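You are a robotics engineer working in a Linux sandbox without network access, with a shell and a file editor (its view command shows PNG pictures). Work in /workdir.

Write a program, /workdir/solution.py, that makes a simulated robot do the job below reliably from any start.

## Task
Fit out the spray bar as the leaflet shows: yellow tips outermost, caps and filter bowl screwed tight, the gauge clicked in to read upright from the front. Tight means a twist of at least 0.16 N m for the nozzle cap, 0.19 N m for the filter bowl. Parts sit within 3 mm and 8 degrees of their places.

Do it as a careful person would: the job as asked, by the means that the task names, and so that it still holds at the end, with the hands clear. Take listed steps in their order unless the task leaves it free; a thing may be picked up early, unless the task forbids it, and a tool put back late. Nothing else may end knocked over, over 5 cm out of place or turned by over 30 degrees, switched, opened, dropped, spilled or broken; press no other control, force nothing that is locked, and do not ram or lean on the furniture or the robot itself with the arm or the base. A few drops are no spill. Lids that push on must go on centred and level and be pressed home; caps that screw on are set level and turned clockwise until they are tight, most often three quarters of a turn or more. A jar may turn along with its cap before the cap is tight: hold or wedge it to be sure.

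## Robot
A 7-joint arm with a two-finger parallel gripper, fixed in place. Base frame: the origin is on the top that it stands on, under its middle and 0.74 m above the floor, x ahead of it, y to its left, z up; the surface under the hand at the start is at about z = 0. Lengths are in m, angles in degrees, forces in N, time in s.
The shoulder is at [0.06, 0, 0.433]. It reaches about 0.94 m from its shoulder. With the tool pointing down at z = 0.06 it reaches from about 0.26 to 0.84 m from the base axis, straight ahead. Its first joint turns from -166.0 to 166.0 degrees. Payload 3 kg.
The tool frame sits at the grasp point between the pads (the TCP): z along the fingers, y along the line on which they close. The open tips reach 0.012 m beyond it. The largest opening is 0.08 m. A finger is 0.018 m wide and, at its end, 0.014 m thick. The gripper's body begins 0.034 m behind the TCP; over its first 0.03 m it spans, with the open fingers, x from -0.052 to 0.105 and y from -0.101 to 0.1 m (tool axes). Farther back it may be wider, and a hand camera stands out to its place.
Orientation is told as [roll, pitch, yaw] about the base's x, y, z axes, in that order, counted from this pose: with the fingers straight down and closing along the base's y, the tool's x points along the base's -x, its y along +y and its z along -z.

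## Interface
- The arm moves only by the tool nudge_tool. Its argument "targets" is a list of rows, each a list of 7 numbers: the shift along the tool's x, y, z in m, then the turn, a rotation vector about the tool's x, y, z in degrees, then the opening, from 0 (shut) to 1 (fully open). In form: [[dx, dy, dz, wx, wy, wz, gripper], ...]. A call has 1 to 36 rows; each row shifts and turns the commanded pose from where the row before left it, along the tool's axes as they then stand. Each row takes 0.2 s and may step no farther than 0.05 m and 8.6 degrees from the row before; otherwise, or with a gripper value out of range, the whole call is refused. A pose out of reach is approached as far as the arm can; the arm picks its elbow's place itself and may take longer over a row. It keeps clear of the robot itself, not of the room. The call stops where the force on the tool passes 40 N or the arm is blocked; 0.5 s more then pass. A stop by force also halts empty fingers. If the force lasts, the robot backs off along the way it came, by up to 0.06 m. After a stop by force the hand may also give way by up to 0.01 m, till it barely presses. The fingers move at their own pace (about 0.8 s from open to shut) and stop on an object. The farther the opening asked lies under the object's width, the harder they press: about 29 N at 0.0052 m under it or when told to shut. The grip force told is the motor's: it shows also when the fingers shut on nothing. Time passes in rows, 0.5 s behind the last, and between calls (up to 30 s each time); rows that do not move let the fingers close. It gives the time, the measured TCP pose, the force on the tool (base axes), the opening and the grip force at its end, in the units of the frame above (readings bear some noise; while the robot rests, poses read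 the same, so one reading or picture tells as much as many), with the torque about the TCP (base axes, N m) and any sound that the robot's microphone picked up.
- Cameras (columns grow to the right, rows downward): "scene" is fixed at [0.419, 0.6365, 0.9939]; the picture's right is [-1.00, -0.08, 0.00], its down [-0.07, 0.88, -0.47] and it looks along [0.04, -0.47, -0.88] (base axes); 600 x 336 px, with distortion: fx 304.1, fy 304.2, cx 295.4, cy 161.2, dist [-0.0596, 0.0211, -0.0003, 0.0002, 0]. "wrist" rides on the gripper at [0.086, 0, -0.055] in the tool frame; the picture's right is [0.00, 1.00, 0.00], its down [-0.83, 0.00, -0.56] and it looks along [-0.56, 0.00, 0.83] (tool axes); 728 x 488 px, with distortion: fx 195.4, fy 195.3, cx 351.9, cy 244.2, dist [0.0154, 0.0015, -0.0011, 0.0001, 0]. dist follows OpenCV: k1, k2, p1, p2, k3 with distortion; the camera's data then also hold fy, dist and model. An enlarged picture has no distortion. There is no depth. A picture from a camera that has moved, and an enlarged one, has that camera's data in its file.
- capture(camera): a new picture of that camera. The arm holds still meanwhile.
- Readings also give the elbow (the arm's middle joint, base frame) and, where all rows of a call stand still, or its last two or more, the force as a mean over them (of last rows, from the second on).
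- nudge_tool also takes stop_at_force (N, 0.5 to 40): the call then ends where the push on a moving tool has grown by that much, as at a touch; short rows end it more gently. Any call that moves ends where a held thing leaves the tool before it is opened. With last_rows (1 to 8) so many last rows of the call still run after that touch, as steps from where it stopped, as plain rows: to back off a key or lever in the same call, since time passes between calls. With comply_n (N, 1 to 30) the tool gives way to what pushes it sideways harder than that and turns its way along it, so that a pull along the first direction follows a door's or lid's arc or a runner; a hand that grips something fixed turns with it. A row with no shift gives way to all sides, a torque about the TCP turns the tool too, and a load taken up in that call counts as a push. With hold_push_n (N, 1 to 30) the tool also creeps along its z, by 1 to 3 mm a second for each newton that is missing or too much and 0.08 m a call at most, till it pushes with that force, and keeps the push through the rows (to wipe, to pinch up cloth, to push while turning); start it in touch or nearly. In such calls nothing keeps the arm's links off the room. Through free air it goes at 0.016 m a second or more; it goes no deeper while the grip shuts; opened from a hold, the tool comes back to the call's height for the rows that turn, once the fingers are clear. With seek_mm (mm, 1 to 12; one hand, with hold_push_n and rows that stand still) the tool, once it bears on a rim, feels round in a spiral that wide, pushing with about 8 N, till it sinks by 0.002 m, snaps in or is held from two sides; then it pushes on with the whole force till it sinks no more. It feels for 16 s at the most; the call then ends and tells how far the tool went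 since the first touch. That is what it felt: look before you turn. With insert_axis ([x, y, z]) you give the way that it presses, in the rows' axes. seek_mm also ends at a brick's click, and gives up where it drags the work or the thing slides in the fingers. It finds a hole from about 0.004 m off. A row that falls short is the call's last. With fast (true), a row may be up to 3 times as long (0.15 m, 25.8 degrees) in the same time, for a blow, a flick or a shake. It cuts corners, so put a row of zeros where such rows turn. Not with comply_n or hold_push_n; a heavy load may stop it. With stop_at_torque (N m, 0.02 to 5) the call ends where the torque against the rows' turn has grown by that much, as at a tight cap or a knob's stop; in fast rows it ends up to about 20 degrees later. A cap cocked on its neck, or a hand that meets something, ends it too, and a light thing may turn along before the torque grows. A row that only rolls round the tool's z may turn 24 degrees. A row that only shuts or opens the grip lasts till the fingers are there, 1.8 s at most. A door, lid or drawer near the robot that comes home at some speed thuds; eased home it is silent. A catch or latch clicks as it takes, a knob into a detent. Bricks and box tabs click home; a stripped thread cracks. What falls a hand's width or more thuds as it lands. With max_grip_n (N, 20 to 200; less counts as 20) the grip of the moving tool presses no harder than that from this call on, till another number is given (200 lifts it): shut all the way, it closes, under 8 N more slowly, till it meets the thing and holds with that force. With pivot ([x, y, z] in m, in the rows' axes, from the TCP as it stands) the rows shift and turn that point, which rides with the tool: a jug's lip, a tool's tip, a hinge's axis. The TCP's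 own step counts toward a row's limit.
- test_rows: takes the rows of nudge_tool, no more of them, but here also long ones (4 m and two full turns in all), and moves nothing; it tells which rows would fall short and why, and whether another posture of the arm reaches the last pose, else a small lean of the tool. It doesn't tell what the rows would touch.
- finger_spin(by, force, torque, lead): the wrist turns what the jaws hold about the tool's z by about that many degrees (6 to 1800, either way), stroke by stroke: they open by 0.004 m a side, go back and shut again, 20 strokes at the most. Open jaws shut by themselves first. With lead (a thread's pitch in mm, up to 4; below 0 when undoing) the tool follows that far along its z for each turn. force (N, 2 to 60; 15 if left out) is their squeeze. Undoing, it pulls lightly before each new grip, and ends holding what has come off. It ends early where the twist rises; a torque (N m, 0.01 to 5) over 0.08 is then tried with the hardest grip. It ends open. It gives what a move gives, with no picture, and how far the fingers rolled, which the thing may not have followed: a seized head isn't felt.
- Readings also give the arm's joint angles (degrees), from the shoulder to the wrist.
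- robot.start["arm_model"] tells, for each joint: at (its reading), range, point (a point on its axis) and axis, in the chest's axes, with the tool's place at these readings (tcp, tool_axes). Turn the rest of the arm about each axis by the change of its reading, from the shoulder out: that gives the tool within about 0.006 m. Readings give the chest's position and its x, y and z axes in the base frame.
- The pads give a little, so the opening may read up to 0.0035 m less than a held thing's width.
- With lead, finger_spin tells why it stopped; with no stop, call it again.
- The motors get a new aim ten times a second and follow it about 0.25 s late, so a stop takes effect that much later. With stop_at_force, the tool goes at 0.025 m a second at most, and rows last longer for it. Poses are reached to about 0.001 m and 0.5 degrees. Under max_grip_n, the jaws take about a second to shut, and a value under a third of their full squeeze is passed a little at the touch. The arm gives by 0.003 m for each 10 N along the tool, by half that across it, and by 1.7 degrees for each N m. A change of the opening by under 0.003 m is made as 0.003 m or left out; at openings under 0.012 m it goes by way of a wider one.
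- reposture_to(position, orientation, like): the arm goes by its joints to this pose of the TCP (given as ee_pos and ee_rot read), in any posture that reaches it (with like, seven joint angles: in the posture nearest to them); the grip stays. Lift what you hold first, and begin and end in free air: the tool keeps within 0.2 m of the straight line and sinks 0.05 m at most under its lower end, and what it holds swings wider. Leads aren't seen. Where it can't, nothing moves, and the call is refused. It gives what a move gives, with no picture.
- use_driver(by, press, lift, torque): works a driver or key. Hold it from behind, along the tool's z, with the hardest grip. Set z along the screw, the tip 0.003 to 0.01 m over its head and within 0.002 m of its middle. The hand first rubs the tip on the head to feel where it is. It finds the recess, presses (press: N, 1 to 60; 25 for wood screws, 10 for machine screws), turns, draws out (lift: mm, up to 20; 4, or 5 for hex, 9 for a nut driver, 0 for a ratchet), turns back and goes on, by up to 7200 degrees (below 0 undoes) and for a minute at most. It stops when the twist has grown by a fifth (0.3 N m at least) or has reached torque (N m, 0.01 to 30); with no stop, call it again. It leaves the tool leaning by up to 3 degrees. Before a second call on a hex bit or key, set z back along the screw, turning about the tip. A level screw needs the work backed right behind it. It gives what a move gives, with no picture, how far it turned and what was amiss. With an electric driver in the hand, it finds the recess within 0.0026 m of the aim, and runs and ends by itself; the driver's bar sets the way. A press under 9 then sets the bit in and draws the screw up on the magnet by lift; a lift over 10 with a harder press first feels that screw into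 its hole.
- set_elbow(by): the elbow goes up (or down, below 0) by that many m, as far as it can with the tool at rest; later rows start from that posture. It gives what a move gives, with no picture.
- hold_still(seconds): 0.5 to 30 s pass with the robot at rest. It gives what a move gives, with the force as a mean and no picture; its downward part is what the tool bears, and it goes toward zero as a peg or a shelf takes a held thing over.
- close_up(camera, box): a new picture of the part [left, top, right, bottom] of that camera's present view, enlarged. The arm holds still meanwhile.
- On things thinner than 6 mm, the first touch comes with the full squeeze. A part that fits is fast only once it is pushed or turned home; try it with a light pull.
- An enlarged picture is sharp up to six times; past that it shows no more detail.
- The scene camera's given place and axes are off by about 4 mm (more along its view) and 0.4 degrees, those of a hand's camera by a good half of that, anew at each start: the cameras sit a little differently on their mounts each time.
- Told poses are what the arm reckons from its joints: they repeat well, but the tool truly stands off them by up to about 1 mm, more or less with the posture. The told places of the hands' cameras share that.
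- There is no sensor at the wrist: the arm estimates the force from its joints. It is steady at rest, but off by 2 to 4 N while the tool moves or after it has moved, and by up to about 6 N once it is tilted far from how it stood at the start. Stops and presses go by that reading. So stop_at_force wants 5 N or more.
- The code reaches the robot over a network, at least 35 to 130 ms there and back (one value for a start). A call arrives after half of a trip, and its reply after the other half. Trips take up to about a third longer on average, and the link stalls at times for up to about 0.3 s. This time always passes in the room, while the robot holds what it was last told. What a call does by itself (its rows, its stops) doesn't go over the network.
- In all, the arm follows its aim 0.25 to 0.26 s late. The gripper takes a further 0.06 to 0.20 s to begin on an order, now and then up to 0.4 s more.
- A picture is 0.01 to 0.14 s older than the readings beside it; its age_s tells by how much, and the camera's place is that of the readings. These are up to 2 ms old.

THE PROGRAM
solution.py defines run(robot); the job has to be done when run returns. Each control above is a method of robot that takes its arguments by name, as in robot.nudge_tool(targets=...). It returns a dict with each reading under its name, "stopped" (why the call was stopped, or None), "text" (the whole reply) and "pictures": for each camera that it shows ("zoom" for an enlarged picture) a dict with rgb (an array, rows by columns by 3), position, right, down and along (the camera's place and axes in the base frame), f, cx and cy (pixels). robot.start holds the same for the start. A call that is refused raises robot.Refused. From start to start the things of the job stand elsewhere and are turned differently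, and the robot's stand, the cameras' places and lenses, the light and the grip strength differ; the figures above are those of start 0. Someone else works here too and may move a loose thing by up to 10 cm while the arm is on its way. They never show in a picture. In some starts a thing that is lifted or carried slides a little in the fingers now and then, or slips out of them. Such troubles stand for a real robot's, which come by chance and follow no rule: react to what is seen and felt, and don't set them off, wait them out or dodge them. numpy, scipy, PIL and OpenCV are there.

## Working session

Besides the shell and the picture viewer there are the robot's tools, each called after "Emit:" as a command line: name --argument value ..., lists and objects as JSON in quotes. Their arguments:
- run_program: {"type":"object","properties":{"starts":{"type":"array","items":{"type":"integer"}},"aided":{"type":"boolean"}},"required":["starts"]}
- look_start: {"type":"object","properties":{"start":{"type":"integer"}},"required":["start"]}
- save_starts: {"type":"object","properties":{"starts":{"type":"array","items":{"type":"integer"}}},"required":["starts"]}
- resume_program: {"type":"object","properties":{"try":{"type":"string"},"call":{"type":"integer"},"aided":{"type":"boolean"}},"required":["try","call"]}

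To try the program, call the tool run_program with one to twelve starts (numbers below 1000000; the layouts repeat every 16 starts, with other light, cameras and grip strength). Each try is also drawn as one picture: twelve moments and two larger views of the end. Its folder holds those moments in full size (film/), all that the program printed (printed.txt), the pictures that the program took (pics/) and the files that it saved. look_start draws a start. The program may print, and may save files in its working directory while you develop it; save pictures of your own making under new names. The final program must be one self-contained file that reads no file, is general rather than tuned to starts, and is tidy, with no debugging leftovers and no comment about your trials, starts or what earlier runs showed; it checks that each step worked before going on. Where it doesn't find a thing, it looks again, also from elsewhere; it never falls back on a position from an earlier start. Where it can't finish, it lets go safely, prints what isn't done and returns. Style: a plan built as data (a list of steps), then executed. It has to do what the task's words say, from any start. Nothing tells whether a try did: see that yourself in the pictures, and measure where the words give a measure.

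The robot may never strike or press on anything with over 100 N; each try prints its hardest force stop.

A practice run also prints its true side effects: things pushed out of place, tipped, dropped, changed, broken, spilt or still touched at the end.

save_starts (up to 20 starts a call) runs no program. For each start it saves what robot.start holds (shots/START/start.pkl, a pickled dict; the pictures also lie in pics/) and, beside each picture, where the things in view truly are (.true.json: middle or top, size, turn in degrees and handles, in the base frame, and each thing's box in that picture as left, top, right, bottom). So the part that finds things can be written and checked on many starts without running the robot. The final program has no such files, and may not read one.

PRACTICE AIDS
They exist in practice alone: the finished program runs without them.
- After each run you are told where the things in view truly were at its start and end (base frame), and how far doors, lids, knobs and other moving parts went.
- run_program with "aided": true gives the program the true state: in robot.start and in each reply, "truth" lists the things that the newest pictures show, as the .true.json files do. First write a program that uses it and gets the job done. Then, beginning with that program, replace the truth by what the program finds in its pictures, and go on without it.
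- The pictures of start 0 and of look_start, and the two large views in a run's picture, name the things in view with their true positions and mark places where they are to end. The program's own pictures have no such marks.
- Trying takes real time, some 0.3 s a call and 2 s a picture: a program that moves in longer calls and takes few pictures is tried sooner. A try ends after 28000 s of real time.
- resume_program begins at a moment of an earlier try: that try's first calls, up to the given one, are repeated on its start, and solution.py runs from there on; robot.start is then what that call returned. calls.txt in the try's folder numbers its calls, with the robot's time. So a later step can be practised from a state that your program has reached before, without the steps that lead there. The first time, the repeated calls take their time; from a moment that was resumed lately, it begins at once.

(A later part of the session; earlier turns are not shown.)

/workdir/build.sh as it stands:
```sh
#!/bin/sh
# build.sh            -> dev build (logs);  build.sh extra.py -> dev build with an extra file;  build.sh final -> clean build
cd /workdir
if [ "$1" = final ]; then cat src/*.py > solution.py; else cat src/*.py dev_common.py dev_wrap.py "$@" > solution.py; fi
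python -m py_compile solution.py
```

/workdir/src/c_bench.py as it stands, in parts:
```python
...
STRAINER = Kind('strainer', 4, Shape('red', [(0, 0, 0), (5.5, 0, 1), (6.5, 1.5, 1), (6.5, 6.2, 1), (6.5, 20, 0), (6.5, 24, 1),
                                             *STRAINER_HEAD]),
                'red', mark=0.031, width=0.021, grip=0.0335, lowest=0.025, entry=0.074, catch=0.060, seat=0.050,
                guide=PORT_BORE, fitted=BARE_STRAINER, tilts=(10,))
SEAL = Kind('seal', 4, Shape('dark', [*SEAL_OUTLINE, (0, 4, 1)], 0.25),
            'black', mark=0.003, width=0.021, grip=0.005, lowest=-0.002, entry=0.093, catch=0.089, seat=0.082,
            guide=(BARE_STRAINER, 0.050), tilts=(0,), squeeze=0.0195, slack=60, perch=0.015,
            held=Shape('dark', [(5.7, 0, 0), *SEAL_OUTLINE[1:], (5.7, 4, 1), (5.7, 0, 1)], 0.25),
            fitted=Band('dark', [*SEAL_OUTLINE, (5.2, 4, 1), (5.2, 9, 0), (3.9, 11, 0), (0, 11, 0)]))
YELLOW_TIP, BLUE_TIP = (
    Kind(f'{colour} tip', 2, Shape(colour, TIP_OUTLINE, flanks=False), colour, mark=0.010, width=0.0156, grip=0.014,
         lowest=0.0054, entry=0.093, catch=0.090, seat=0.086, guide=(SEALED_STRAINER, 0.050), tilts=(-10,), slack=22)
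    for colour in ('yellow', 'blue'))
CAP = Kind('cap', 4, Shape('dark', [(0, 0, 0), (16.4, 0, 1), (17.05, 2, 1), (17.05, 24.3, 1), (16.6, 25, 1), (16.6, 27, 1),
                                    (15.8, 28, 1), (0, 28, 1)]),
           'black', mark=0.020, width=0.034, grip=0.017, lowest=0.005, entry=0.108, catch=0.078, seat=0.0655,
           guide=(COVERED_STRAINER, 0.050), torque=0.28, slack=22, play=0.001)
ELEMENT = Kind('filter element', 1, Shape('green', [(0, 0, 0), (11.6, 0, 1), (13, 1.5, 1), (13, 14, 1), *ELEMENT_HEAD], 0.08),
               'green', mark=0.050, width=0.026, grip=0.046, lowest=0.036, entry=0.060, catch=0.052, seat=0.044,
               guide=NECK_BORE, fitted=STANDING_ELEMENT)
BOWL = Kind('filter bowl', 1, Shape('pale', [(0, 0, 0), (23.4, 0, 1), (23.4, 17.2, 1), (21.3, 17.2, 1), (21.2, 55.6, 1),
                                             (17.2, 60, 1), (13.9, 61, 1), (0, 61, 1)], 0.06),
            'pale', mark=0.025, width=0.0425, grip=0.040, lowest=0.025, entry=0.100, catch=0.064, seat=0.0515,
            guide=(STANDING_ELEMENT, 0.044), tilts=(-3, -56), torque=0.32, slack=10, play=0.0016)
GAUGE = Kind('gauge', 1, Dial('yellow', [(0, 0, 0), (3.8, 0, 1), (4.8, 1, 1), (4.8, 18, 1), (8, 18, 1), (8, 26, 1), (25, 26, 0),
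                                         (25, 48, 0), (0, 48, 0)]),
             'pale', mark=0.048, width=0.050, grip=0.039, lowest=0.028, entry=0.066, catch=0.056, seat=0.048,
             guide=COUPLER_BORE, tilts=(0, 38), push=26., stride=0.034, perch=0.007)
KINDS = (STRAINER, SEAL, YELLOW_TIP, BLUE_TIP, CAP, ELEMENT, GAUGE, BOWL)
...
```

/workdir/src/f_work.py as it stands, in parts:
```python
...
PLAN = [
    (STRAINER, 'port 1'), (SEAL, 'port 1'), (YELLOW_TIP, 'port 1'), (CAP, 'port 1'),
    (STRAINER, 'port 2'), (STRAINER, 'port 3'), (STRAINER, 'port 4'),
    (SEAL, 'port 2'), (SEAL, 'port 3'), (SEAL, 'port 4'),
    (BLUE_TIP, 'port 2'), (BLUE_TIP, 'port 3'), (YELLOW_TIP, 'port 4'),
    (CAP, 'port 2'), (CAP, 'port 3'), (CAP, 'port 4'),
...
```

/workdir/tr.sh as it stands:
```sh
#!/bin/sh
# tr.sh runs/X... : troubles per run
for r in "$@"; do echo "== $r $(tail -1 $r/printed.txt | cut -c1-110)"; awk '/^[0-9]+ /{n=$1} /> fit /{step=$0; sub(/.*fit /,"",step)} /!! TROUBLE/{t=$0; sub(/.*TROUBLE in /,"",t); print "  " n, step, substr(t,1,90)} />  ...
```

Emit:
run_program --starts '[112,113,114,116]' --aided true

```text
start 112: the program ran to its end; ended at 1339 s after 1158 calls; force stops 0; side effects: sb seal3 on the floor; picture: runs/044_start112/film.png
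truly, at the start (base frame, m): nozzle strainer middle [0.378, 0.166, 0.022], turned 48.0 degrees; nozzle seal middle [0.687, 0.286, 0.017], turned -135.0 degrees; yellow spray tip middle [0.095, -0.21, 0.011], turned -103.0 degrees; nozzle strainer middle [0.605, 0.024, 0.022], turned 160.0 degrees; nozzle seal middle [0.655, 0.254, 0.017], turned -135.0 degrees; blue spray tip middle [0.196, -0.266, 0.011], turned 174.0 degrees; nozzle strainer middle [0.388, 0.233, 0.022], turned 172.0 degrees; nozzle seal middle [0.623, 0.222, 0.017], turned -135.0 degrees; blue spray tip middle [0.175, -0.215, 0.011], turned -165.0 degrees; nozzle strainer middle [0.829, 0.14, 0.022], turned 47.0 degrees; nozzle seal middle [0.591, 0.19, 0.017], turned -135.0 degrees; yellow spray tip middle [0.056, -0.241, 0.011], turned -132.0 degrees; filter element middle [0.548, 0.387, 0.028], turned -129.0 degrees; nozzle cap middle [0.24, -0.226, 0.014], turned -151.0 degrees; nozzle cap middle [0.14, -0.313, 0.014], turned -141.0 degrees; nozzle cap middle [0.372, -0.352, 0.014], turned -138.0 degrees
truly, at the end (base frame, m): nozzle strainer middle [0.423, -0.001, 0.072], turned 17.0 degrees; nozzle seal middle [0.33, -0.093, 0.084], turned 87.0 degrees; yellow spray tip middle [0.095, -0.21, 0.011], turned -103.0 degrees; nozzle strainer middle [0.468, 0.044, 0.072], turned 170.0 degrees; nozzle seal middle [0.377, -0.047, 0.084], turned -115.0 degrees; blue spray tip middle [0.196, -0.266, 0.011], turned 174.0 degrees; nozzle strainer middle [0.377, -0.048, 0.072], turned 121.0 degrees; nozzle seal middle [0.424, -0.002, 0.084], turned 24.0 degrees; blue spray tip middle [0.424, -0.001, 0.097], turned -115.0 degrees; nozzle strainer middle [0.33, -0.093, 0.072], turned -164.0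 degrees; yellow spray tip middle [0.056, -0.241, 0.011], turned -132.0 degrees; filter element middle [0.548, 0.387, 0.028], turned -129.0 degrees; nozzle cap middle [0.24, -0.226, 0.014], turned -151.0 degrees; nozzle cap middle [0.14, -0.313, 0.014], turned -141.0 degrees; nozzle cap middle [0.372, -0.352, 0.014], turned -138.0 degrees; nozzle cap middle [0.294, -0.308, 0.014], turned 63.0 degrees
FAILED seal port 1 no seal was found

start 113: the program ran to its end; ended at 1696 s after 1176 calls; force stops 0; side effects: none; picture: runs/044_start113/film.png
truly, at the start (base frame, m): nozzle strainer middle [0.747, -0.488, 0.022], turned -161.0 degrees; nozzle seal middle [0.787, -0.284, 0.017], turned 180.0 degrees; yellow spray tip middle [0.146, -0.166, 0.011], turned -109.0 degrees; nozzle strainer middle [0.733, -0.197, 0.022], turned -104.0 degrees; nozzle seal middle [0.742, -0.284, 0.017], turned 180.0 degrees; blue spray tip middle [-0.067, -0.384, 0.011], turned -167.0 degrees; nozzle strainer middle [0.565, -0.183, 0.022], turned -172.0 degrees; nozzle seal middle [0.697, -0.284, 0.017], turned 180.0 degrees; blue spray tip middle [0.123, -0.223, 0.011], turned -152.0 degrees; nozzle strainer middle [0.321, -0.205, 0.022], turned 72.0 degrees; nozzle seal middle [0.652, -0.284, 0.017], turned 180.0 degrees; yellow spray tip middle [0.093, -0.4, 0.011], turned 179.0 degrees; filter element middle [0.602, -0.348, 0.028], turned -172.0 degrees; nozzle cap middle [0.178, -0.47, 0.014], turned -168.0 degrees; nozzle cap middle [-0.008, -0.317, 0.014], turned 74.0 degrees; nozzle cap middle [0.105, -0.325, 0.014], turned -168.0 degrees
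truly, at the end (base frame, m): nozzle strainer middle [0.267, -0.3, 0.072], turned -82.0 degrees; nozzle seal middle [0.463, -0.301, 0.084], turned -145.0 degrees; yellow spray tip middle [0.146, -0.166, 0.011], turned -109.0 degrees; nozzle strainer middle [0.333, -0.301, 0.072], turned -134.0 degrees; nozzle seal middle [0.333, -0.3, 0.084], turned -175.0 degrees; blue spray tip middle [-0.067, -0.384, 0.011], turned -167.0 degrees; nozzle strainer middle [0.463, -0.301, 0.072], turned -172.0 degrees; nozzle seal middle [0.398, -0.3, 0.084], turned 40.0 degrees; blue spray tip middle [0.397, -0.3, 0.097], turned 88.0 degrees; nozzle strainer middle [0.397, -0.3, 0.072], turned 92.0 degrees; nozzle seal middle [0.274, -0.27, 0.006], turned -135.0 degrees; yellow spray tip middle [0.463, -0.301, 0.097], turned -131.0 degrees; filter element middle [0.602, -0.348, 0.028], turned -172.0 degrees; nozzle cap middle [0.178, -0.47, 0.014], turned -168.0 degrees; nozzle cap middle [-0.008, -0.317, 0.014], turned 74.0 degrees; nozzle cap middle [0.105, -0.325, 0.014], turned -168.0 degrees
FAILED seal port 4 the hand has no way to the seal

start 114: the program ran to its end; ended at 855 s after 642 calls; force stops 0; side effects: none; picture: runs/044_start114/film.png
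truly, at the start (base frame, m): nozzle strainer middle [0.431, 0.41, 0.022], turned 102.0 degrees; nozzle seal middle [0.284, 0.687, 0.017], turned -90.0 degrees; nozzle strainer middle [0.391, 0.467, 0.022], turned -6.0 degrees; nozzle seal middle [0.284, 0.642, 0.017], turned -90.0 degrees; nozzle strainer middle [0.202, 0.737, 0.022], turned 171.0 degrees; nozzle seal middle [0.284, 0.597, 0.017], turned -90.0 degrees; blue spray tip middle [0.387, 0.111, 0.011], turned -71.0 degrees; nozzle strainer middle [0.222, 0.278, 0.022], turned 155.0 degrees; nozzle seal middle [0.284, 0.552, 0.017], turned -90.0 degrees; yellow spray tip middle [0.26, -0.07, 0.011], turned -80.0 degrees; filter element middle [0.396, 0.303, 0.028], turned -81.0 degrees; nozzle cap middle [0.461, -0.003, 0.014], turned -86.0 degrees; nozzle cap middle [0.209, -0.103, 0.014], turned -92.0 degrees; nozzle cap middle [0.337, 0.02, 0.014], turned -60.0 degrees; nozzle cap middle [0.345, -0.087, 0.014], turned -72.0 degrees; filter bowl middle [0.193, 0.517, 0.023], turned -121.0 degrees
truly, at the end (base frame, m): nozzle strainer middle [0.301, 0.298, 0.072], turned 128.0 degrees; nozzle seal middle [0.3, 0.168, 0.084], turned 111.0 degrees; yellow spray tip middle [0.155, 0.063, 0.011], turned -98.0 degrees; nozzle strainer middle [0.3, 0.233, 0.072], turned -16.0 degrees; nozzle seal middle [0.3, 0.234, 0.084], turned 69.0 degrees; nozzle strainer middle [0.3, 0.167, 0.072], turned 138.0 degrees; nozzle seal middle [0.301, 0.298, 0.084], turned 41.0 degrees; blue spray tip middle [0.301, 0.298, 0.097], turned -42.0 degrees; nozzle strainer middle [0.301, 0.363, 0.072], turned -162.0 degrees; yellow spray tip middle [0.301, 0.363, 0.097], turned 6.0 degrees; filter element middle [0.16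, 0.38, 0.028], turned -41.0 degrees; nozzle cap middle [0.461, -0.003, 0.014], turned -86.0 degrees; nozzle cap middle [0.209, -0.103, 0.014], turned -92.0 degrees; nozzle cap middle [0.337, 0.02, 0.014], turned -60.0 degrees; nozzle cap middle [0.345, -0.087, 0.014], turned -72.0 degrees; filter bowl middle [0.193, 0.517, 0.023], turned -121.0 degrees

start 116: the program ran to its end; ended at 907 s after 671 calls; force stops 0; side effects: none; picture: runs/044_start116/film.png
truly, at the start (base frame, m): nozzle strainer middle [0.384, 0.24, 0.022], turned -65.0 degrees; nozzle seal middle [0.284, 0.487, 0.017], turned -90.0 degrees; yellow spray tip middle [0.399, -0.219, 0.011], turned -125.0 degrees; nozzle strainer middle [0.381, 0.414, 0.022], turned 19.0 degrees; nozzle seal middle [0.284, 0.442, 0.017], turned -90.0 degrees; blue spray tip middle [0.332, -0.25, 0.011], turned -81.0 degrees; nozzle strainer middle [0.332, 0.234, 0.026], turned -70.0 degrees; nozzle seal middle [0.284, 0.397, 0.017], turned -90.0 degrees; blue spray tip middle [0.222, -0.206, 0.011], turned -125.0 degrees; nozzle strainer middle [0.187, 0.052, 0.022], turned 114.0 degrees; nozzle seal middle [0.284, 0.352, 0.017], turned -90.0 degrees; yellow spray tip middle [0.259, -0.298, 0.011], turned -93.0 degrees; filter element middle [0.111, 0.379, 0.028], turned -6.0 degrees; nozzle cap middle [0.328, -0.168, 0.014], turned -96.0 degrees; nozzle cap middle [0.197, -0.299, 0.014], turned -83.0 degrees; nozzle cap middle [0.401, -0.135, 0.014], turned -94.0 degrees
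truly, at the end (base frame, m): nozzle seal middle [0.299, -0.033, 0.084], turned 36.0 degrees; yellow spray tip middle [0.3, 0.163, 0.097], turned -65.0 degrees; nozzle strainer middle [0.299, 0.098, 0.072], turned -12.0 degrees; nozzle seal middle [0.3, 0.033, 0.084], turned 167.0 degrees; blue spray tip middle [0.332, -0.25, 0.011], turned -81.0 degrees; nozzle strainer middle [0.299, -0.032, 0.072], turned -83.0 degrees; nozzle seal middle [0.299, 0.098, 0.084], turned 2.0 degrees; blue spray tip middle [0.299, 0.098, 0.097], turned -55.0 degrees; nozzle strainer middle [0.301, 0.033, 0.072], turned -124.0 degrees; yellow spray tip middle [0.259, -0.298, 0.011], turned -93.0 degrees; filter element middle [0.111, 0.379, 0.028], turned -6.0 degrees; nozzle cap middle [0.328, -0.168, 0.014], turned -96.0 degrees; nozzle cap middle [0.197, -0.299, 0.014], turned -83.0 degrees; nozzle cap middle [0.401, -0.135, 0.014], turned -94.0 degrees; nozzle cap middle [0.345, -0.301, 0.014], turned -4.0 degrees; filter bowl middle [0.204, 0.14, 0.023], turned 0.0 degrees
```

```bash
cd /workdir && ./tr.sh runs/044_* 
```

```text
== runs/044_start112 FAILED seal port 1 no seal was found
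  145 (seal port 1) DROPTEST carry seal [509.4, 72.3, 130.8]
  147 (seal port 1) put dropped
  224 (seal port 1) search no seal was found
     x6
  694 refused
  722 (seal port 1) search no seal was found
     x2
  811 (seal port 1) FAILED seal no seal was found
  867 (seal port 2) DROPTEST carry seal [510.1, 42.4, 144.4]
  869 (seal port 2) put dropped
  970 (seal port 3) DROPTEST carry seal [526.9, 14.1, 153.5]
  972 (seal port 3) put dropped
  1078 (seal port 4) DROPTEST carry seal [455.9, -74.4, 138.1]
  1080 (seal port 4) put dropped
== runs/044_start113 FAILED seal port 4 the hand has no way to the seal
  173 (seal port 1) DROPTEST carry seal [473.8, -302.1, 130.1]
  180 lift_off
  186 (seal port 1) put the seal is not in its place
  297 (seal port 2) DROPTEST carry seal [632.9, -310.2, 120.6]
  299 (seal port 2) put dropped
  396 (seal port 3) DROPTEST carry seal [692.2, -316.9, 107.6]
  398 (seal port 3) put dropped
  461 (strainer port 4) set_down
  521 (seal port 4) set_down
  523 (seal port 4) DROPTEST carry seal [292.2, -239.4, 95.5]
  525 (seal port 4) lower dropped
  536 (seal port 4) choose the hand has no way to the seal
  590 refused
  615 (seal port 4) choose the hand has no way to the seal
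     x2
  748 refused
  774 (seal port 4) choose the hand has no way to the seal
     x5
  1103 (seal port 4) FAILED seal the hand has no way to the seal
== runs/044_start114 
  169 (seal port 1) DROPTEST lift seal [284.9, 553.5, 92.2]
  171 (seal port 1) put dropped
  265 (seal port 2) DROPTEST lift seal [285.0, 597.5, 92.6]
  267 (seal port 2) put dropped
  366 (seal port 3) DROPTEST carry seal [337.0, 303.7, 146.1]
  368 (seal port 3) put dropped
  395 (seal port 3) set_down
  499 (seal port 4) DROPTEST carry seal [384.1, 545.0, 141.0]
  501 (seal port 4) put dropped
  564 DROP in reposture_to
  564 (yellow tip port 1) put the arm did not arrive (the held thing left the tool; the commanded pose is now the me
  564 DROP in !!
== runs/044_start116 
  170 (seal port 1) DROPTEST carry seal [321.3, 273.5, 122.3]
  172 (seal port 1) put dropped
  204 (seal port 1) measure_load the seal was not seen in the fingers
  205 (seal port 1) set_down
  307 (seal port 2) DROPTEST carry seal [305.0, 372.3, 99.5]
  309 (seal port 2) put dropped
  366 (strainer port 3) set_down
  394 refused
     x2
  432 (seal port 3) DROPTEST carry seal [381.1, 332.2, 114.2]
  434 (seal port 3) put dropped
  491 (strainer port 4) set_down
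  552 (seal port 4) DROPTEST carry seal [286.5, 490.8, 278.8]
  554 (seal port 4) put dropped
```

```bash
cd /workdir && cat > x_rest.py <<'E'
PLAN[:] = [(k, 'port 1') for k in (STRAINER, SEAL, YELLOW_TIP, CAP)] + [(k, 'port 3') for k in (STRAINER, SEAL, BLUE_TIP, CAP)] + [(ELEMENT, 'neck'), (BOWL, 'neck'), (GAUGE, 'coupler')]
DROPS = tuple(k for k in KINDS if k is not SEAL)
E
./build.sh x_drop.py x_rest.py
```

```text
(no output)
```

Emit:
run_program --starts '[117,118,119,120,122,125]' --aided true

```text
start 117: the program ran to its end; ended at 4504 s after 3274 calls; force stops 0; side effects: none; picture: runs/045_start117/film.png
truly, at the start (base frame, m): nozzle strainer middle [0.468, 0.178, 0.022], turned 28.0 degrees; nozzle seal middle [0.687, 0.285, 0.017], turned -135.0 degrees; yellow spray tip middle [0.169, -0.242, 0.011], turned 84.0 degrees; nozzle strainer middle [0.766, 0.133, 0.022], turned -17.0 degrees; nozzle seal middle [0.655, 0.253, 0.017], turned -135.0 degrees; blue spray tip middle [0.229, -0.336, 0.011], turned 62.0 degrees; nozzle strainer middle [0.637, 0.081, 0.022], turned -52.0 degrees; nozzle seal middle [0.623, 0.222, 0.017], turned -135.0 degrees; blue spray tip middle [0.384, -0.179, 0.011], turned -23.0 degrees; nozzle strainer middle [0.478, -0.075, 0.022], turned 14.0 degrees; nozzle seal middle [0.591, 0.19, 0.017], turned -135.0 degrees; yellow spray tip middle [0.17, -0.133, 0.011], turned -97.0 degrees; filter element middle [0.538, 0.232, 0.028], turned -57.0 degrees; nozzle cap middle [0.133, -0.187, 0.014], turned -137.0 degrees; nozzle cap middle [0.238, -0.238, 0.014], turned -134.0 degrees; nozzle cap middle [0.302, -0.276, 0.014], turned -140.0 degrees
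truly, at the end (base frame, m): nozzle strainer middle [0.418, 0.042, 0.014], turned -44.0 degrees; nozzle seal middle [0.687, 0.285, 0.017], turned -135.0 degrees; yellow spray tip middle [0.468, 0.045, 0.097], turned 146.0 degrees; nozzle strainer middle [0.766, 0.133, 0.022], turned -17.0 degrees; nozzle seal middle [0.655, 0.253, 0.017], turned -135.0 degrees; blue spray tip middle [0.229, -0.336, 0.011], turned 62.0 degrees; nozzle strainer middle [0.377, -0.047, 0.072], turned -110.0 degrees; nozzle seal middle [0.377, -0.047, 0.084], turned -147.0 degrees; blue spray tip middle [0.363, -0.296, 0.009], turned -60.0 degrees; yellow spray tip middle [0.17, -0.133, 0.011], turned -97.0 degrees; filter element middle [0.521, 0.096, 0.072], turned -53.0 degrees; nozzle cap middle [0.133, -0.187, 0.014], turned -137.0 degrees; nozzle cap middle [0.238, -0.238, 0.014], turned -134.0 degrees; nozzle cap middle [0.469, 0.045, 0.087], turned -149.0 degrees; nozzle cap middle [0.309, -0.398, 0.014], turned -147.0 degrees; filter bowl middle [0.521, 0.097, 0.082], turned -74.0 degrees
FAILED strainer port 1 the hand has no way to the strainer
FAILED blue tip port 3 the hand has no way to the blue tip

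start 118: the program ran to its end; ended at 1150 s after 807 calls; force stops 3, the hardest at 49 N; side effects: sb strainer0 is still touched; picture: runs/045_start118/film.png
truly, at the start (base frame, m): nozzle strainer middle [0.547, 0.235, 0.022], turned 130.0 degrees; nozzle seal middle [0.687, 0.286, 0.017], turned -135.0 degrees; yellow spray tip middle [0.195, -0.272, 0.011], turned -142.0 degrees; nozzle strainer middle [0.643, 0.074, 0.022], turned -176.0 degrees; nozzle seal middle [0.655, 0.254, 0.017], turned -135.0 degrees; blue spray tip middle [0.195, -0.345, 0.011], turned -145.0 degrees; nozzle strainer middle [0.761, 0.135, 0.022], turned -120.0 degrees; nozzle seal middle [0.623, 0.222, 0.017], turned -135.0 degrees; blue spray tip middle [0.222, -0.235, 0.011], turned 138.0 degrees; nozzle strainer middle [0.46, 0.295, 0.022], turned -17.0 degrees; nozzle seal middle [0.591, 0.19, 0.017], turned -135.0 degrees; yellow spray tip middle [0.081, -0.258, 0.011], turned 71.0 degrees; filter element middle [0.788, 0.342, 0.028], turned 129.0 degrees; nozzle cap middle [0.167, -0.136, 0.014], turned -112.0 degrees; nozzle cap middle [0.1, -0.197, 0.014], turned -157.0 degrees; nozzle cap middle [0.307, -0.229, 0.014], turned -134.0 degrees
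truly, at the end (base frame, m): nozzle strainer middle [0.469, 0.047, 0.133], turned 114.0 degrees; yellow spray tip middle [0.379, 0.12, 0.009], turned -162.0 degrees; nozzle strainer middle [0.469, 0.044, 0.072], turned -58.0 degrees; blue spray tip middle [0.195, -0.345, 0.011], turned -145.0 degrees; nozzle strainer middle [0.761, 0.135, 0.022], turned -120.0 degrees; blue spray tip middle [0.222, -0.235, 0.011], turned 138.0 degrees; nozzle seal middle [0.469, 0.044, 0.084], turned 173.0 degrees; yellow spray tip middle [0.081, -0.258, 0.011], turned 71.0 degrees; filter element middle [0.788, 0.342, 0.028], turned 129.0 degrees; nozzle cap middle [0.167, -0.136, 0.014], turned -112.0 degrees; nozzle cap middle [0.1, -0.197, 0.014], turned -157.0 degrees; nozzle cap middle [0.383, 0.062, 0.017], turned 108.0 degrees; nozzle cap middle [0.251, -0.319, 0.014], turned 163.0 degrees; filter bowl middle [0.306, 0.116, 0.023], turned 172.0 degrees; pressure gauge middle [0.223, -0.046, 0.031], turned -135.0 degrees; leaflet middle [0.596, -0.188, 0.133], turned -134.0 degrees
FAILED strainer port 1 the strainer was not seen in the fingers
FAILED strainer port 3 there is no room to put the strainer down
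FAILED filter element neck there is no room to put the strainer down
FAILED gauge coupler there is no room to put the strainer down

start 119: the program ran to its end; ended at 1789 s after 1113 calls; force stops 0; side effects: none; picture: runs/045_start119/film.png
truly, at the start (base frame, m): nozzle strainer middle [0.282, 0.757, 0.022], turned 68.0 degrees; nozzle seal middle [0.284, 0.687, 0.017], turned -90.0 degrees; yellow spray tip middle [0.171, 0.033, 0.011], turned -118.0 degrees; nozzle strainer middle [0.224, 0.543, 0.022], turned -135.0 degrees; nozzle seal middle [0.284, 0.642, 0.017], turned -90.0 degrees; blue spray tip middle [0.192, -0.175, 0.011], turned -81.0 degrees; nozzle strainer middle [0.092, 0.506, 0.022], turned 153.0 degrees; nozzle seal middle [0.284, 0.597, 0.017], turned -90.0 degrees; blue spray tip middle [0.282, 0.05, 0.011], turned -71.0 degrees; nozzle strainer middle [0.198, 0.251, 0.022], turned -19.0 degrees; nozzle seal middle [0.284, 0.553, 0.017], turned -90.0 degrees; yellow spray tip middle [0.28, 0.0, 0.011], turned -76.0 degrees; filter element middle [0.396, 0.284, 0.028], turned 153.0 degrees; nozzle cap middle [0.336, 0.036, 0.014], turned -115.0 degrees; nozzle cap middle [0.315, -0.055, 0.014], turned -88.0 degrees; nozzle cap middle [0.46, 0.05, 0.014], turned -89.0 degrees
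truly, at the end (base frame, m): nozzle strainer middle [0.282, 0.757, 0.022], turned 68.0 degrees; nozzle seal middle [0.284, 0.687, 0.017], turned -90.0 degrees; yellow spray tip middle [0.171, 0.033, 0.011], turned -118.0 degrees; nozzle seal middle [0.284, 0.642, 0.017], turned -90.0 degrees; blue spray tip middle [0.301, 0.233, 0.097], turned -2.0 degrees; nozzle strainer middle [0.092, 0.506, 0.022], turned 153.0 degrees; blue spray tip middle [0.282, 0.05, 0.011], turned -71.0 degrees; yellow spray tip middle [0.3, 0.363, 0.097], turned 80.0 degrees; filter element middle [0.3, 0.438, 0.072], turned -175.0 degrees; nozzle cap middle [0.3, 0.363, 0.079], turned 107.0 degrees; nozzle cap middle [0.3, 0.233, 0.079], turned -123.0 degrees; nozzle cap middle [0.46, 0.05, 0.014], turned -89.0 degrees; nozzle cap middle [0.487, -0.071, 0.014], turned -13.0 degrees; filter bowl middle [0.3, 0.437, 0.082], turned -29.0 degrees; pressure gauge middle [0.3, 0.1, 0.072], turned -90.0 degrees; leaflet middle [0.544, 0.296, 0.133], turned -90.0 degrees

start 120: the program ran to its end; ended at 1810 s after 1132 calls; force stops 1, the hardest at 40 N; side effects: none; picture: runs/045_start120/film.png
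truly, at the start (base frame, m): nozzle strainer middle [0.634, 0.177, 0.022], turned 95.0 degrees; nozzle seal middle [0.758, 0.427, 0.017], turned -135.0 degrees; yellow spray tip middle [0.413, -0.088, 0.011], turned -103.0 degrees; nozzle strainer middle [0.599, 0.124, 0.022], turned 38.0 degrees; nozzle seal middle [0.726, 0.395, 0.017], turned -135.0 degrees; blue spray tip middle [0.168, -0.051, 0.011], turned -155.0 degrees; nozzle strainer middle [0.461, 0.418, 0.022], turned 85.0 degrees; nozzle seal middle [0.694, 0.363, 0.017], turned -135.0 degrees; blue spray tip middle [0.307, -0.035, 0.011], turned -101.0 degrees; nozzle strainer middle [0.865, 0.172, 0.022], turned -86.0 degrees; nozzle seal middle [0.662, 0.331, 0.017], turned -135.0 degrees; yellow spray tip middle [0.216, -0.192, 0.011], turned -142.0 degrees; filter element middle [0.399, 0.132, 0.028], turned 81.0 degrees; nozzle cap middle [0.239, 0.002, 0.014], turned -121.0 degrees; nozzle cap middle [0.265, -0.113, 0.014], turned 129.0 degrees; nozzle cap middle [0.362, -0.155, 0.014], turned 17.0 degrees
truly, at the end (base frame, m): nozzle seal middle [0.758, 0.427, 0.017], turned -135.0 degrees; yellow spray tip middle [0.539, 0.187, 0.097], turned 27.0 degrees; nozzle seal middle [0.726, 0.395, 0.017], turned -135.0 degrees; blue spray tip middle [0.168, -0.051, 0.011], turned -155.0 degrees; nozzle strainer middle [0.461, 0.418, 0.022], turned 85.0 degrees; blue spray tip middle [0.447, 0.093, 0.097], turned -180.0 degrees; nozzle strainer middle [0.865, 0.172, 0.022], turned -86.0 degrees; yellow spray tip middle [0.21, -0.195, 0.011], turned -144.0 degrees; filter element middle [0.592, 0.239, 0.072], turned -117.0 degrees; nozzle cap middle [0.54, 0.186, 0.079], turned -127.0 degrees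; nozzle cap middle [0.265, -0.113, 0.014], turned 129.0 degrees; nozzle cap middle [0.448, 0.094, 0.079], turned 28.0 degrees; nozzle cap middle [0.435, -0.217, 0.014], turned -145.0 degrees; filter bowl middle [0.592, 0.238, 0.082], turned 42.0 degrees; pressure gauge middle [0.354, 0.0, 0.072], turned -134.0 degrees; leaflet middle [0.655, -0.085, 0.133], turned -135.0 degrees

start 122: the program ran to its end; ended at 514 s after 392 calls; force stops 0; side effects: sb cap0 is still touched; picture: runs/045_start122/film.png
truly, at the start (base frame, m): nozzle strainer middle [0.743, -0.449, 0.022], turned -61.0 degrees; nozzle strainer middle [0.606, -0.387, 0.022], turned 64.0 degrees; nozzle seal middle [0.792, -0.284, 0.017], turned 180.0 degrees; nozzle strainer middle [0.612, -0.194, 0.022], turned -22.0 degrees; nozzle seal middle [0.747, -0.284, 0.017], turned 180.0 degrees; nozzle seal middle [0.702, -0.284, 0.017], turned 180.0 degrees; filter element middle [0.674, -0.03, 0.028], turned -37.0 degrees; nozzle cap middle [0.25, -0.423, 0.014], turned -148.0 degrees; nozzle cap middle [0.098, -0.216, 0.014], turned 155.0 degrees; nozzle cap middle [0.125, -0.33, 0.014], turned -25.0 degrees; nozzle cap middle [0.026, -0.371, 0.014], turned 177.0 degrees; filter bowl middle [0.467, -0.186, 0.023], turned -2.0 degrees; pressure gauge middle [0.275, -0.19, 0.031], turned 180.0 degrees
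truly, at the end (base frame, m): nozzle strainer middle [0.743, -0.449, 0.022], turned -61.0 degrees; nozzle seal middle [0.837, -0.284, 0.017], turned 180.0 degrees; yellow spray tip middle [0.513, -0.301, 0.097], turned -95.0 degrees; nozzle strainer middle [0.513, -0.301, 0.072], turned 49.0 degrees; nozzle strainer middle [0.612, -0.194, 0.022], turned -22.0 degrees; nozzle strainer middle [0.881, -0.231, 0.022], turned 148.0 degrees; nozzle seal middle [0.513, -0.301, 0.084], turned -125.0 degrees; filter element middle [0.674, -0.03, 0.028], turned -37.0 degrees; nozzle cap middle [0.513, -0.302, 0.138], turned -75.0 degrees; nozzle cap middle [0.098, -0.216, 0.014], turned 155.0 degrees; filter bowl middle [0.467, -0.186, 0.023], turned -2.0 degrees; pressure gauge middle [0.275, -0.19, 0.031], turned 180.0 degrees; leaflet middle [0.432, -0.572, 0.133], turned -179.0 degrees
FAILED cap port 1 there is no room to put the cap down
FAILED strainer port 3 there is no room to put the cap down
FAILED filter element neck there is no room to put the cap down
FAILED gauge coupler there is no room to put the cap down

start 125: the program ran to its end; ended at 1245 s after 845 calls; force stops 0; side effects: sb cap2 is still touched; picture: runs/045_start125/film.png
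truly, at the start (base frame, m): nozzle strainer middle [0.875, -0.194, 0.022], turned 116.0 degrees; nozzle seal middle [0.787, -0.284, 0.017], turned 180.0 degrees; yellow spray tip middle [0.18, -0.366, 0.011], turned -157.0 degrees; nozzle strainer middle [0.555, -0.156, 0.022], turned 177.0 degrees; nozzle seal middle [0.742, -0.284, 0.017], turned 180.0 degrees; blue spray tip middle [0.079, -0.195, 0.011], turned 174.0 degrees; nozzle strainer middle [0.539, -0.429, 0.022], turned -90.0 degrees; nozzle seal middle [0.697, -0.284, 0.017], turned 180.0 degrees; blue spray tip middle [0.132, -0.247, 0.011], turned -5.0 degrees; nozzle strainer middle [0.406, -0.413, 0.022], turned -102.0 degrees; nozzle seal middle [0.652, -0.284, 0.017], turned 180.0 degrees; yellow spray tip middle [0.028, -0.26, 0.011], turned -159.0 degrees; filter element middle [0.367, -0.154, 0.028], turned -13.0 degrees; nozzle cap middle [0.065, -0.319, 0.014], turned -180.0 degrees; nozzle cap middle [0.01, -0.338, 0.014], turned 166.0 degrees; nozzle cap middle [0.07, -0.407, 0.014], turned -176.0 degrees
truly, at the end (base frame, m): nozzle strainer middle [0.875, -0.194, 0.022], turned 116.0 degrees; nozzle seal middle [0.787, -0.284, 0.017], turned 180.0 degrees; yellow spray tip middle [0.463, -0.3, 0.097], turned -66.0 degrees; nozzle strainer middle [0.555, -0.156, 0.022], turned 177.0 degrees; nozzle seal middle [0.742, -0.284, 0.017], turned 180.0 degrees; blue spray tip middle [0.333, -0.3, 0.097], turned -120.0 degrees; nozzle strainer middle [0.332, -0.301, 0.072], turned 76.0 degrees; nozzle seal middle [0.333, -0.3, 0.084], turned -150.0 degrees; blue spray tip middle [0.087, -0.133, 0.009], turned 28.0 degrees; yellow spray tip middle [0.028, -0.26, 0.011], turned -159.0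 degrees; filter element middle [0.367, -0.154, 0.028], turned -13.0 degrees; nozzle cap middle [0.463, -0.3, 0.079], turned -39.0 degrees; nozzle cap middle [0.01, -0.338, 0.014], turned 166.0 degrees; nozzle cap middle [0.331, -0.302, 0.137], turned -4.0 degrees; nozzle cap middle [0.092, -0.477, 0.014], turned 150.0 degrees; filter bowl middle [0.459, -0.193, 0.023], turned 174.0 degrees
FAILED cap port 3 there is no room to put the cap down
FAILED filter element neck there is no room to put the cap down
FAILED gauge coupler there is no room to put the cap down
```

```bash
cd /workdir && ./tr.sh runs/045_* | grep -v "put dropped\|lower dropped\|refused" | cut -c1-110
```

```text
== runs/045_start117 FAILED blue tip port 3 the hand has no way to the blue tip
  116 (strainer port 1) DROPTEST carry strainer [486.0, -2.8, 139.8]
  134 (strainer port 1) take the hand met something on its way to the strainer
     x3
  185 (strainer port 1) set_down
  284 (yellow tip port 1) DROPTEST carry yellow tip [356.5, -218.0, 129.0]
  310 (yellow tip port 1) set_down
  360 (yellow tip port 1) put the yellow tip does not go into place
  398 (cap port 1) DROPTEST carry cap [475.7, 43.9, 164.8]
  444 (strainer port 1) DROPTEST carry strainer [484.5, 132.0, 141.5]
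  484 (strainer port 1) set_down
  540 (strainer port 1) put the strainer does not go into place
  545 (strainer port 1) measure_load the strainer was not seen in the fingers
  546 (strainer port 1) set_down
  577 (strainer port 1) take the strainer is no longer where it was
  629 (strainer port 1) put the strainer does not go into place
  635 (strainer port 1) measure_load the strainer was not seen in the fingers
  636 (strainer port 1) set_down
  665 (strainer port 1) take the strainer is no longer where it was
  701 DROP in reposture_to
  707 press_home
  714 (strainer port 1) put the strainer is not in its place
  723 (strainer port 1) choose the hand has no way to the strainer
     x8
  1662 (strainer port 1) FAILED strainer the hand has no way to the strainer
  1682 (strainer port 3) DROPTEST carry strainer [585.5, 31.1, 141.9]
  1713 DROP in reposture_to
  1713 (strainer port 3) put the arm did not arrive (the held thing left the tool; the commanded pose is now t
  1713 DROP in !!
  1807 (blue tip port 3) DROPTEST carry blue tip [389.4, -56.8, 138.8]
  1814 press_home
  1819 (blue tip port 3) put the blue tip is not in its place
  1847 (blue tip port 3) choose the hand has no way to the blue tip
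     x8
  2718 (blue tip port 3) FAILED blue tip the hand has no way to the blue tip
  2737 (filter element neck) DROPTEST lift filter element [537.1, 232.0, 131.6]
  2851 (filter bowl neck) DROPTEST carry filter bowl [568.2, 46.3, 304.5]
  2891 (filter bowl neck) set_down
  2923 DROP in nudge_tool
  2926 (filter bowl neck) measure_load the filter bowl slipped out of the fingers
  3004 (gauge coupler) DROPTEST carry gauge [298.8, -116.9, 166.6]
  3045 (gauge coupler) set_down
     x2
  3103 DROP in reposture_to
  3103 (gauge coupler) lower the arm did not arrive (the held thing left the tool; the commanded pose is now t
  3103 DROP in !!
  3141 (gauge coupler) set_down
     x2
== runs/045_start118 FAILED gauge coupler there is no room to put the strainer down
  118 (strainer port 1) DROPTEST carry strainer [614.2, 68.3, 134.7]
  145 (strainer port 1) set_down
     x2
  266 (yellow tip port 1) DROPTEST carry yellow tip [478.3, 6.2, 142.2]
  292 (yellow tip port 1) set_down
     x2
  397 (cap port 1) DROPTEST carry cap [471.3, 45.0, 158.6]
  404 (cap port 1) put the cap is not in its place
  440 (strainer port 1) DROPTEST carry strainer [507.5, 97.3, 139.4]
  503 (strainer port 1) put the arm was stopped (stopped in row 2: the force on the tool passed its limit at 4
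  513 (strainer port 1) put the arm was stopped (stopped in row 2: the force on the tool passed its limit at 4
  524 (strainer port 1) put the arm was stopped (stopped in row 1: the force on the tool passed its limit at 4
  525 (strainer port 1) set_down
  558 (strainer port 1) put the arm did not arrive (None)
     x2
  576 (strainer port 1) put the strainer does not go into place
  582 (strainer port 1) measure_load the strainer was not seen in the fingers
  583 (strainer port 1) set_down
  626 (strainer port 1) take the strainer is no longer where it was
  677 (strainer port 1) put the arm fell short
  682 (strainer port 1) measure_load the strainer was not seen in the fingers
  683 (strainer port 1) set_down
  731 (strainer port 1) take the fingers missed the strainer
  755 (strainer port 1) put the arm did not arrive (None)
  772 (strainer port 1) put the strainer does not go into place
  778 (strainer port 1) measure_load the strainer was not seen in the fingers
  779 (strainer port 1) set_down
  779 (strainer port 1) set_down there is no room to put the strainer down
  780 (strainer port 1) set_down
  780 (strainer port 1) set_down there is no room to put the strainer down
  781 (strainer port 1) set_down
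  781 (strainer port 1) set_down there is no room to put the strainer down
  782 (strainer port 1) fit the strainer was not seen in the fingers
  782 (strainer port 1) FAILED strainer the strainer was not seen in the fingers
  782 (strainer port 1) set_down
  782 (strainer port 1) set_down there is no room to put the strainer down
  782 (strainer port 3) set_down
  782 (strainer port 3) set_down there is no room to put the strainer down
  783 (strainer port 3) set_down
  783 (strainer port 3) set_down there is no room to put the strainer down
  784 (strainer port 3) set_down
  784 (strainer port 3) set_down there is no room to put the strainer down
  785 (strainer port 3) set_down
  785 (strainer port 3) set_down there is no room to put the strainer down
  786 (strainer port 3) set_down
  786 (strainer port 3) set_down there is no room to put the strainer down
  787 (strainer port 3) set_down
  787 (strainer port 3) set_down there is no room to put the strainer down
  788 (strainer port 3) set_down
  788 (strainer port 3) set_down there is no room to put the strainer down
  789 (strainer port 3) set_down
  789 (strainer port 3) set_down there is no room to put the strainer down
  789 (strainer port 3) FAILED strainer there is no room to put the strainer down
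  789 (strainer port 3) set_down
  789 (strainer port 3) set_down there is no room to put the strainer down
  789 (filter element neck) set_down
  789 (filter element neck) set_down there is no room to put the strainer down
  790 (filter element neck) set_down
  790 (filter element neck) set_down there is no room to put the strainer down
  791 (filter element neck) set_down
  791 (filter element neck) set_down there is no room to put the strainer down
  792 (filter element neck) set_down
  792 (filter element neck) set_down there is no room to put the strainer down
  793 (filter element neck) set_down
  793 (filter element neck) set_down there is no room to put the strainer down
  794 (filter element neck) set_down
  794 (filter element neck) set_down there is no room to put the strainer down
  795 (filter element neck) set_down
  795 (filter element neck) set_down there is no room to put the strainer down
  796 (filter element neck) set_down
  796 (filter element neck) set_down there is no room to put the strainer down
  796 (filter element neck) FAILED filter element there is no room to put the strainer down
  796 (filter element neck) set_down
  796 (filter element neck) set_down there is no room to put the strainer down
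  796 (gauge coupler) set_down
  796 (gauge coupler) set_down there is no room to put the strainer down
  797 (gauge coupler) set_down
  797 (gauge coupler) set_down there is no room to put the strainer down
  798 (gauge coupler) set_down
  798 (gauge coupler) set_down there is no room to put the strainer down
  799 (gauge coupler) set_down
  799 (gauge coupler) set_down there is no room to put the strainer down
  800 (gauge coupler) set_down
  800 (gauge coupler) set_down there is no room to put the strainer down
  801 (gauge coupler) set_down
  801 (gauge coupler) set_down there is no room to put the strainer down
  802 (gauge coupler) set_down
  802 (gauge coupler) set_down there is no room to put the strainer down
  803 (gauge coupler) set_down
  803 (gauge coupler) set_down there is no room to put the strainer down
  803 (gauge coupler) FAILED gauge there is no room to put the strainer down
  803 (gauge coupler) set_down
  803 (gauge coupler) set_down there is no room to put the strainer down
  803 (gauge coupler) set_down
  803 (gauge coupler) set_down there is no room to put the strainer down
== runs/045_start119 
  126 (strainer port 1) DROPTEST carry strainer [281.6, 365.4, 141.7]
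  208 lift_off
  220 (seal port 1) set_down
  235 (seal port 1) put the seal is not in its place
  295 (yellow tip port 1) DROPTEST lift yellow tip [286.5, 13.1, 100.6]
  350 (yellow tip port 1) set_down
  419 (cap port 1) DROPTEST carry cap [372.2, 298.8, 162.5]
  445 (cap port 1) set_down
  511 (strainer port 3) DROPTEST lift strainer [224.5, 545.0, 120.4]
  606 (blue tip port 3) DROPTEST carry blue tip [261.2, -164.9, 105.4]
  683 (cap port 3) DROPTEST lift cap [315.2, -55.3, 102.9]
  750 (filter element neck) DROPTEST carry filter element [344.8, 412.3, 148.6]
  772 (filter element neck) set_down
  834 (filter bowl neck) set_down
  835 (filter bowl neck) DROPTEST lift filter bowl [154.3, 391.0, 93.1]
  865 (filter bowl neck) set_down
  955 (gauge coupler) DROPTEST carry gauge [331.7, 113.2, 142.2]
  962 press_home
  968 (gauge coupler) put the gauge is not in its place
  994 (gauge coupler) set_down
  1025 (gauge coupler) take the gauge is no longer where it was
  1059 (gauge coupler) set_down
     x5
== runs/045_start120 
  170 (strainer port 1) DROPTEST carry strainer [566.8, 165.9, 142.0]
  192 (strainer port 1) set_down
  290 (yellow tip port 1) DROPTEST lift yellow tip [414.3, -88.4, 99.2]
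  358 (cap port 1) DROPTEST carry cap [361.4, 67.9, 126.5]
  386 (cap port 1) set_down
     x2
  487 (strainer port 3) DROPTEST lift strainer [634.1, 177.0, 119.3]
  509 (strainer port 3) set_down
  570 (seal port 3) take the seal is no longer where it was
  592 (seal port 3) take the hand met something on its way to the seal
  646 (blue tip port 3) take the blue tip is no longer where it was
  677 (blue tip port 3) DROPTEST carry blue tip [462.6, 32.6, 149.2]
  743 (cap port 3) DROPTEST carry cap [390.3, -128.0, 113.6]
  775 (cap port 3) set_down
     x2
  878 (filter element neck) DROPTEST carry filter element [443.4, 169.0, 143.7]
  900 (filter element neck) set_down
  966 (filter bowl neck) DROPTEST carry filter bowl [416.2, 256.7, 137.3]
  1034 (gauge coupler) DROPTEST lift gauge [309.3, 94.9, 123.6]
  1060 (gauge coupler) set_down
     x2
  1092 (gauge coupler) measure_load the gauge was not seen in the fingers
== runs/045_start122 FAILED gauge coupler there is no room to put the cap down
  143 (strainer port 1) DROPTEST carry strainer [595.5, -376.9, 132.2]
  240 (yellow tip port 1) DROPTEST carry yellow tip [417.7, -371.0, 137.9]
  305 (cap port 1) DROPTEST carry cap [335.8, -409.8, 131.9]
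  349 (cap port 1) put the cap does not go into place
     x2
  364 (cap port 1) set_down
  364 (cap port 1) set_down there is no room to put the cap down
  365 (cap port 1) set_down
  365 (cap port 1) set_down there is no room to put the cap down
  366 (cap port 1) set_down
  366 (cap port 1) set_down there is no room to put the cap down
  367 (cap port 1) set_down
  367 (cap port 1) set_down there is no room to put the cap down
  368 (cap port 1) set_down
  368 (cap port 1) set_down there is no room to put the cap down
  369 (cap port 1) set_down
  369 (cap port 1) set_down there is no room to put the cap down
  370 (cap port 1) set_down
  370 (cap port 1) set_down there is no room to put the cap down
  371 (cap port 1) set_down
  371 (cap port 1) set_down there is no room to put the cap down
  371 (cap port 1) FAILED cap there is no room to put the cap down
  371 (cap port 1) set_down
  371 (cap port 1) set_down there is no room to put the cap down
  371 (strainer port 3) set_down
  371 (strainer port 3) set_down there is no room to put the cap down
  372 (strainer port 3) set_down
  372 (strainer port 3) set_down there is no room to put the cap down
  373 (strainer port 3) set_down
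  373 (strainer port 3) set_down there is no room to put the cap down
  374 (strainer port 3) set_down
  374 (strainer port 3) set_down there is no room to put the cap down
  375 (strainer port 3) set_down
  375 (strainer port 3) set_down there is no room to put the cap down
  376 (strainer port 3) set_down
  376 (strainer port 3) set_down there is no room to put the cap down
  377 (strainer port 3) set_down
  377 (strainer port 3) set_down there is no room to put the cap down
  378 (strainer port 3) set_down
  378 (strainer port 3) set_down there is no room to put the cap down
  378 (strainer port 3) FAILED strainer there is no room to put the cap down
  378 (strainer port 3) set_down
  378 (strainer port 3) set_down there is no room to put the cap down
  378 (filter element neck) set_down
  378 (filter element neck) set_down there is no room to put the cap down
  379 (filter element neck) set_down
  379 (filter element neck) set_down there is no room to put the cap down
  380 (filter element neck) set_down
  380 (filter element neck) set_down there is no room to put the cap down
  381 (filter element neck) set_down
  381 (filter element neck) set_down there is no room to put the cap down
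  382 (filter element neck) set_down
  382 (filter element neck) set_down there is no room to put the cap down
  383 (filter element neck) set_down
  383 (filter element neck) set_down there is no room to put the cap down
  384 (filter element neck) set_down
  384 (filter element neck) set_down there is no room to put the cap down
  385 (filter element neck) set_down
  385 (filter element neck) set_down there is no room to put the cap down
  385 (filter element neck) FAILED filter element there is no room to put the cap down
  385 (filter element neck) set_down
  385 (filter element neck) set_down there is no room to put the cap down
  385 (gauge coupler) set_down
  385 (gauge coupler) set_down there is no room to put the cap down
  386 (gauge coupler) set_down
  386 (gauge coupler) set_down there is no room to put the cap down
  387 (gauge coupler) set_down
  387 (gauge coupler) set_down there is no room to put the cap down
  388 (gauge coupler) set_down
  388 (gauge coupler) set_down there is no room to put the cap down
  389 (gauge coupler) set_down
  389 (gauge coupler) set_down there is no room to put the cap down
  390 (gauge coupler) set_down
  390 (gauge coupler) set_down there is no room to put the cap down
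  391 (gauge coupler) set_down
  391 (gauge coupler) set_down there is no room to put the cap down
  392 (gauge coupler) set_down
  392 (gauge coupler) set_down there is no room to put the cap down
  392 (gauge coupler) FAILED gauge there is no room to put the cap down
  392 (gauge coupler) set_down
  392 (gauge coupler) set_down there is no room to put the cap down
  392 (gauge coupler) set_down
  392 (gauge coupler) set_down there is no room to put the cap down
== runs/045_start125 FAILED gauge coupler there is no room to put the cap down
  142 (strainer port 1) DROPTEST lift strainer [406.3, -412.1, 119.0]
  237 (yellow tip port 1) DROPTEST carry yellow tip [383.8, -350.6, 137.1]
  343 (yellow tip port 1) put the yellow tip does not go into place
     x2
  367 (yellow tip port 1) put the yellow tip has turned in the fingers
  368 (yellow tip port 1) set_down
  438 (cap port 1) DROPTEST carry cap [244.2, -369.8, 123.7]
  464 (cap port 1) set_down
     x2
  568 (strainer port 3) DROPTEST carry strainer [389.3, -345.3, 143.0]
  590 (strainer port 3) set_down
  689 (blue tip port 3) DROPTEST lift blue tip [132.8, -246.4, 100.2]
  755 (cap port 3) DROPTEST carry cap [291.7, -350.0, 162.0]
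  808 (cap port 3) put the cap does not go into place
     x2
  824 (cap port 3) set_down
  824 (cap port 3) set_down there is no room to put the cap down
  825 (cap port 3) set_down
  825 (cap port 3) set_down there is no room to put the cap down
  826 (cap port 3) set_down
  826 (cap port 3) set_down there is no room to put the cap down
  827 (cap port 3) set_down
  827 (cap port 3) set_down there is no room to put the cap down
  828 (cap port 3) set_down
  828 (cap port 3) set_down there is no room to put the cap down
  829 (cap port 3) set_down
  829 (cap port 3) set_down there is no room to put the cap down
  830 (cap port 3) set_down
  830 (cap port 3) set_down there is no room to put the cap down
  831 (cap port 3) set_down
  831 (cap port 3) set_down there is no room to put the cap down
  831 (cap port 3) FAILED cap there is no room to put the cap down
  831 (cap port 3) set_down
  831 (cap port 3) set_down there is no room to put the cap down
  831 (filter element neck) set_down
  831 (filter element neck) set_down there is no room to put the cap down
  832 (filter element neck) set_down
  832 (filter element neck) set_down there is no room to put the cap down
  833 (filter element neck) set_down
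  833 (filter element neck) set_down there is no room to put the cap down
  834 (filter element neck) set_down
  834 (filter element neck) set_down there is no room to put the cap down
  835 (filter element neck) set_down
  835 (filter element neck) set_down there is no room to put the cap down
  836 (filter element neck) set_down
  836 (filter element neck) set_down there is no room to put the cap down
  837 (filter element neck) set_down
  837 (filter element neck) set_down there is no room to put the cap down
  838 (filter element neck) set_down
  838 (filter element neck) set_down there is no room to put the cap down
  838 (filter element neck) FAILED filter element there is no room to put the cap down
  838 (filter element neck) set_down
  838 (filter element neck) set_down there is no room to put the cap down
  838 (gauge coupler) set_down
  838 (gauge coupler) set_down there is no room to put the cap down
  839 (gauge coupler) set_down
  839 (gauge coupler) set_down there is no room to put the cap down
  840 (gauge coupler) set_down
  840 (gauge coupler) set_down there is no room to put the cap down
  841 (gauge coupler) set_down
  841 (gauge coupler) set_down there is no room to put the cap down
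  842 (gauge coupler) set_down
  842 (gauge coupler) set_down there is no room to put the cap down
  843 (gauge coupler) set_down
  843 (gauge coupler) set_down there is no room to put the cap down
  844 (gauge coupler) set_down
  844 (gauge coupler) set_down there is no room to put the cap down
  845 (gauge coupler) set_down
  845 (gauge coupler) set_down there is no room to put the cap down
  845 (gauge coupler) FAILED gauge there is no room to put the cap down
  845 (gauge coupler) set_down
  845 (gauge coupler) set_down there is no room to put the cap down
  845 (gauge coupler) set_down
  845 (gauge coupler) set_down there is no room to put the cap down
```

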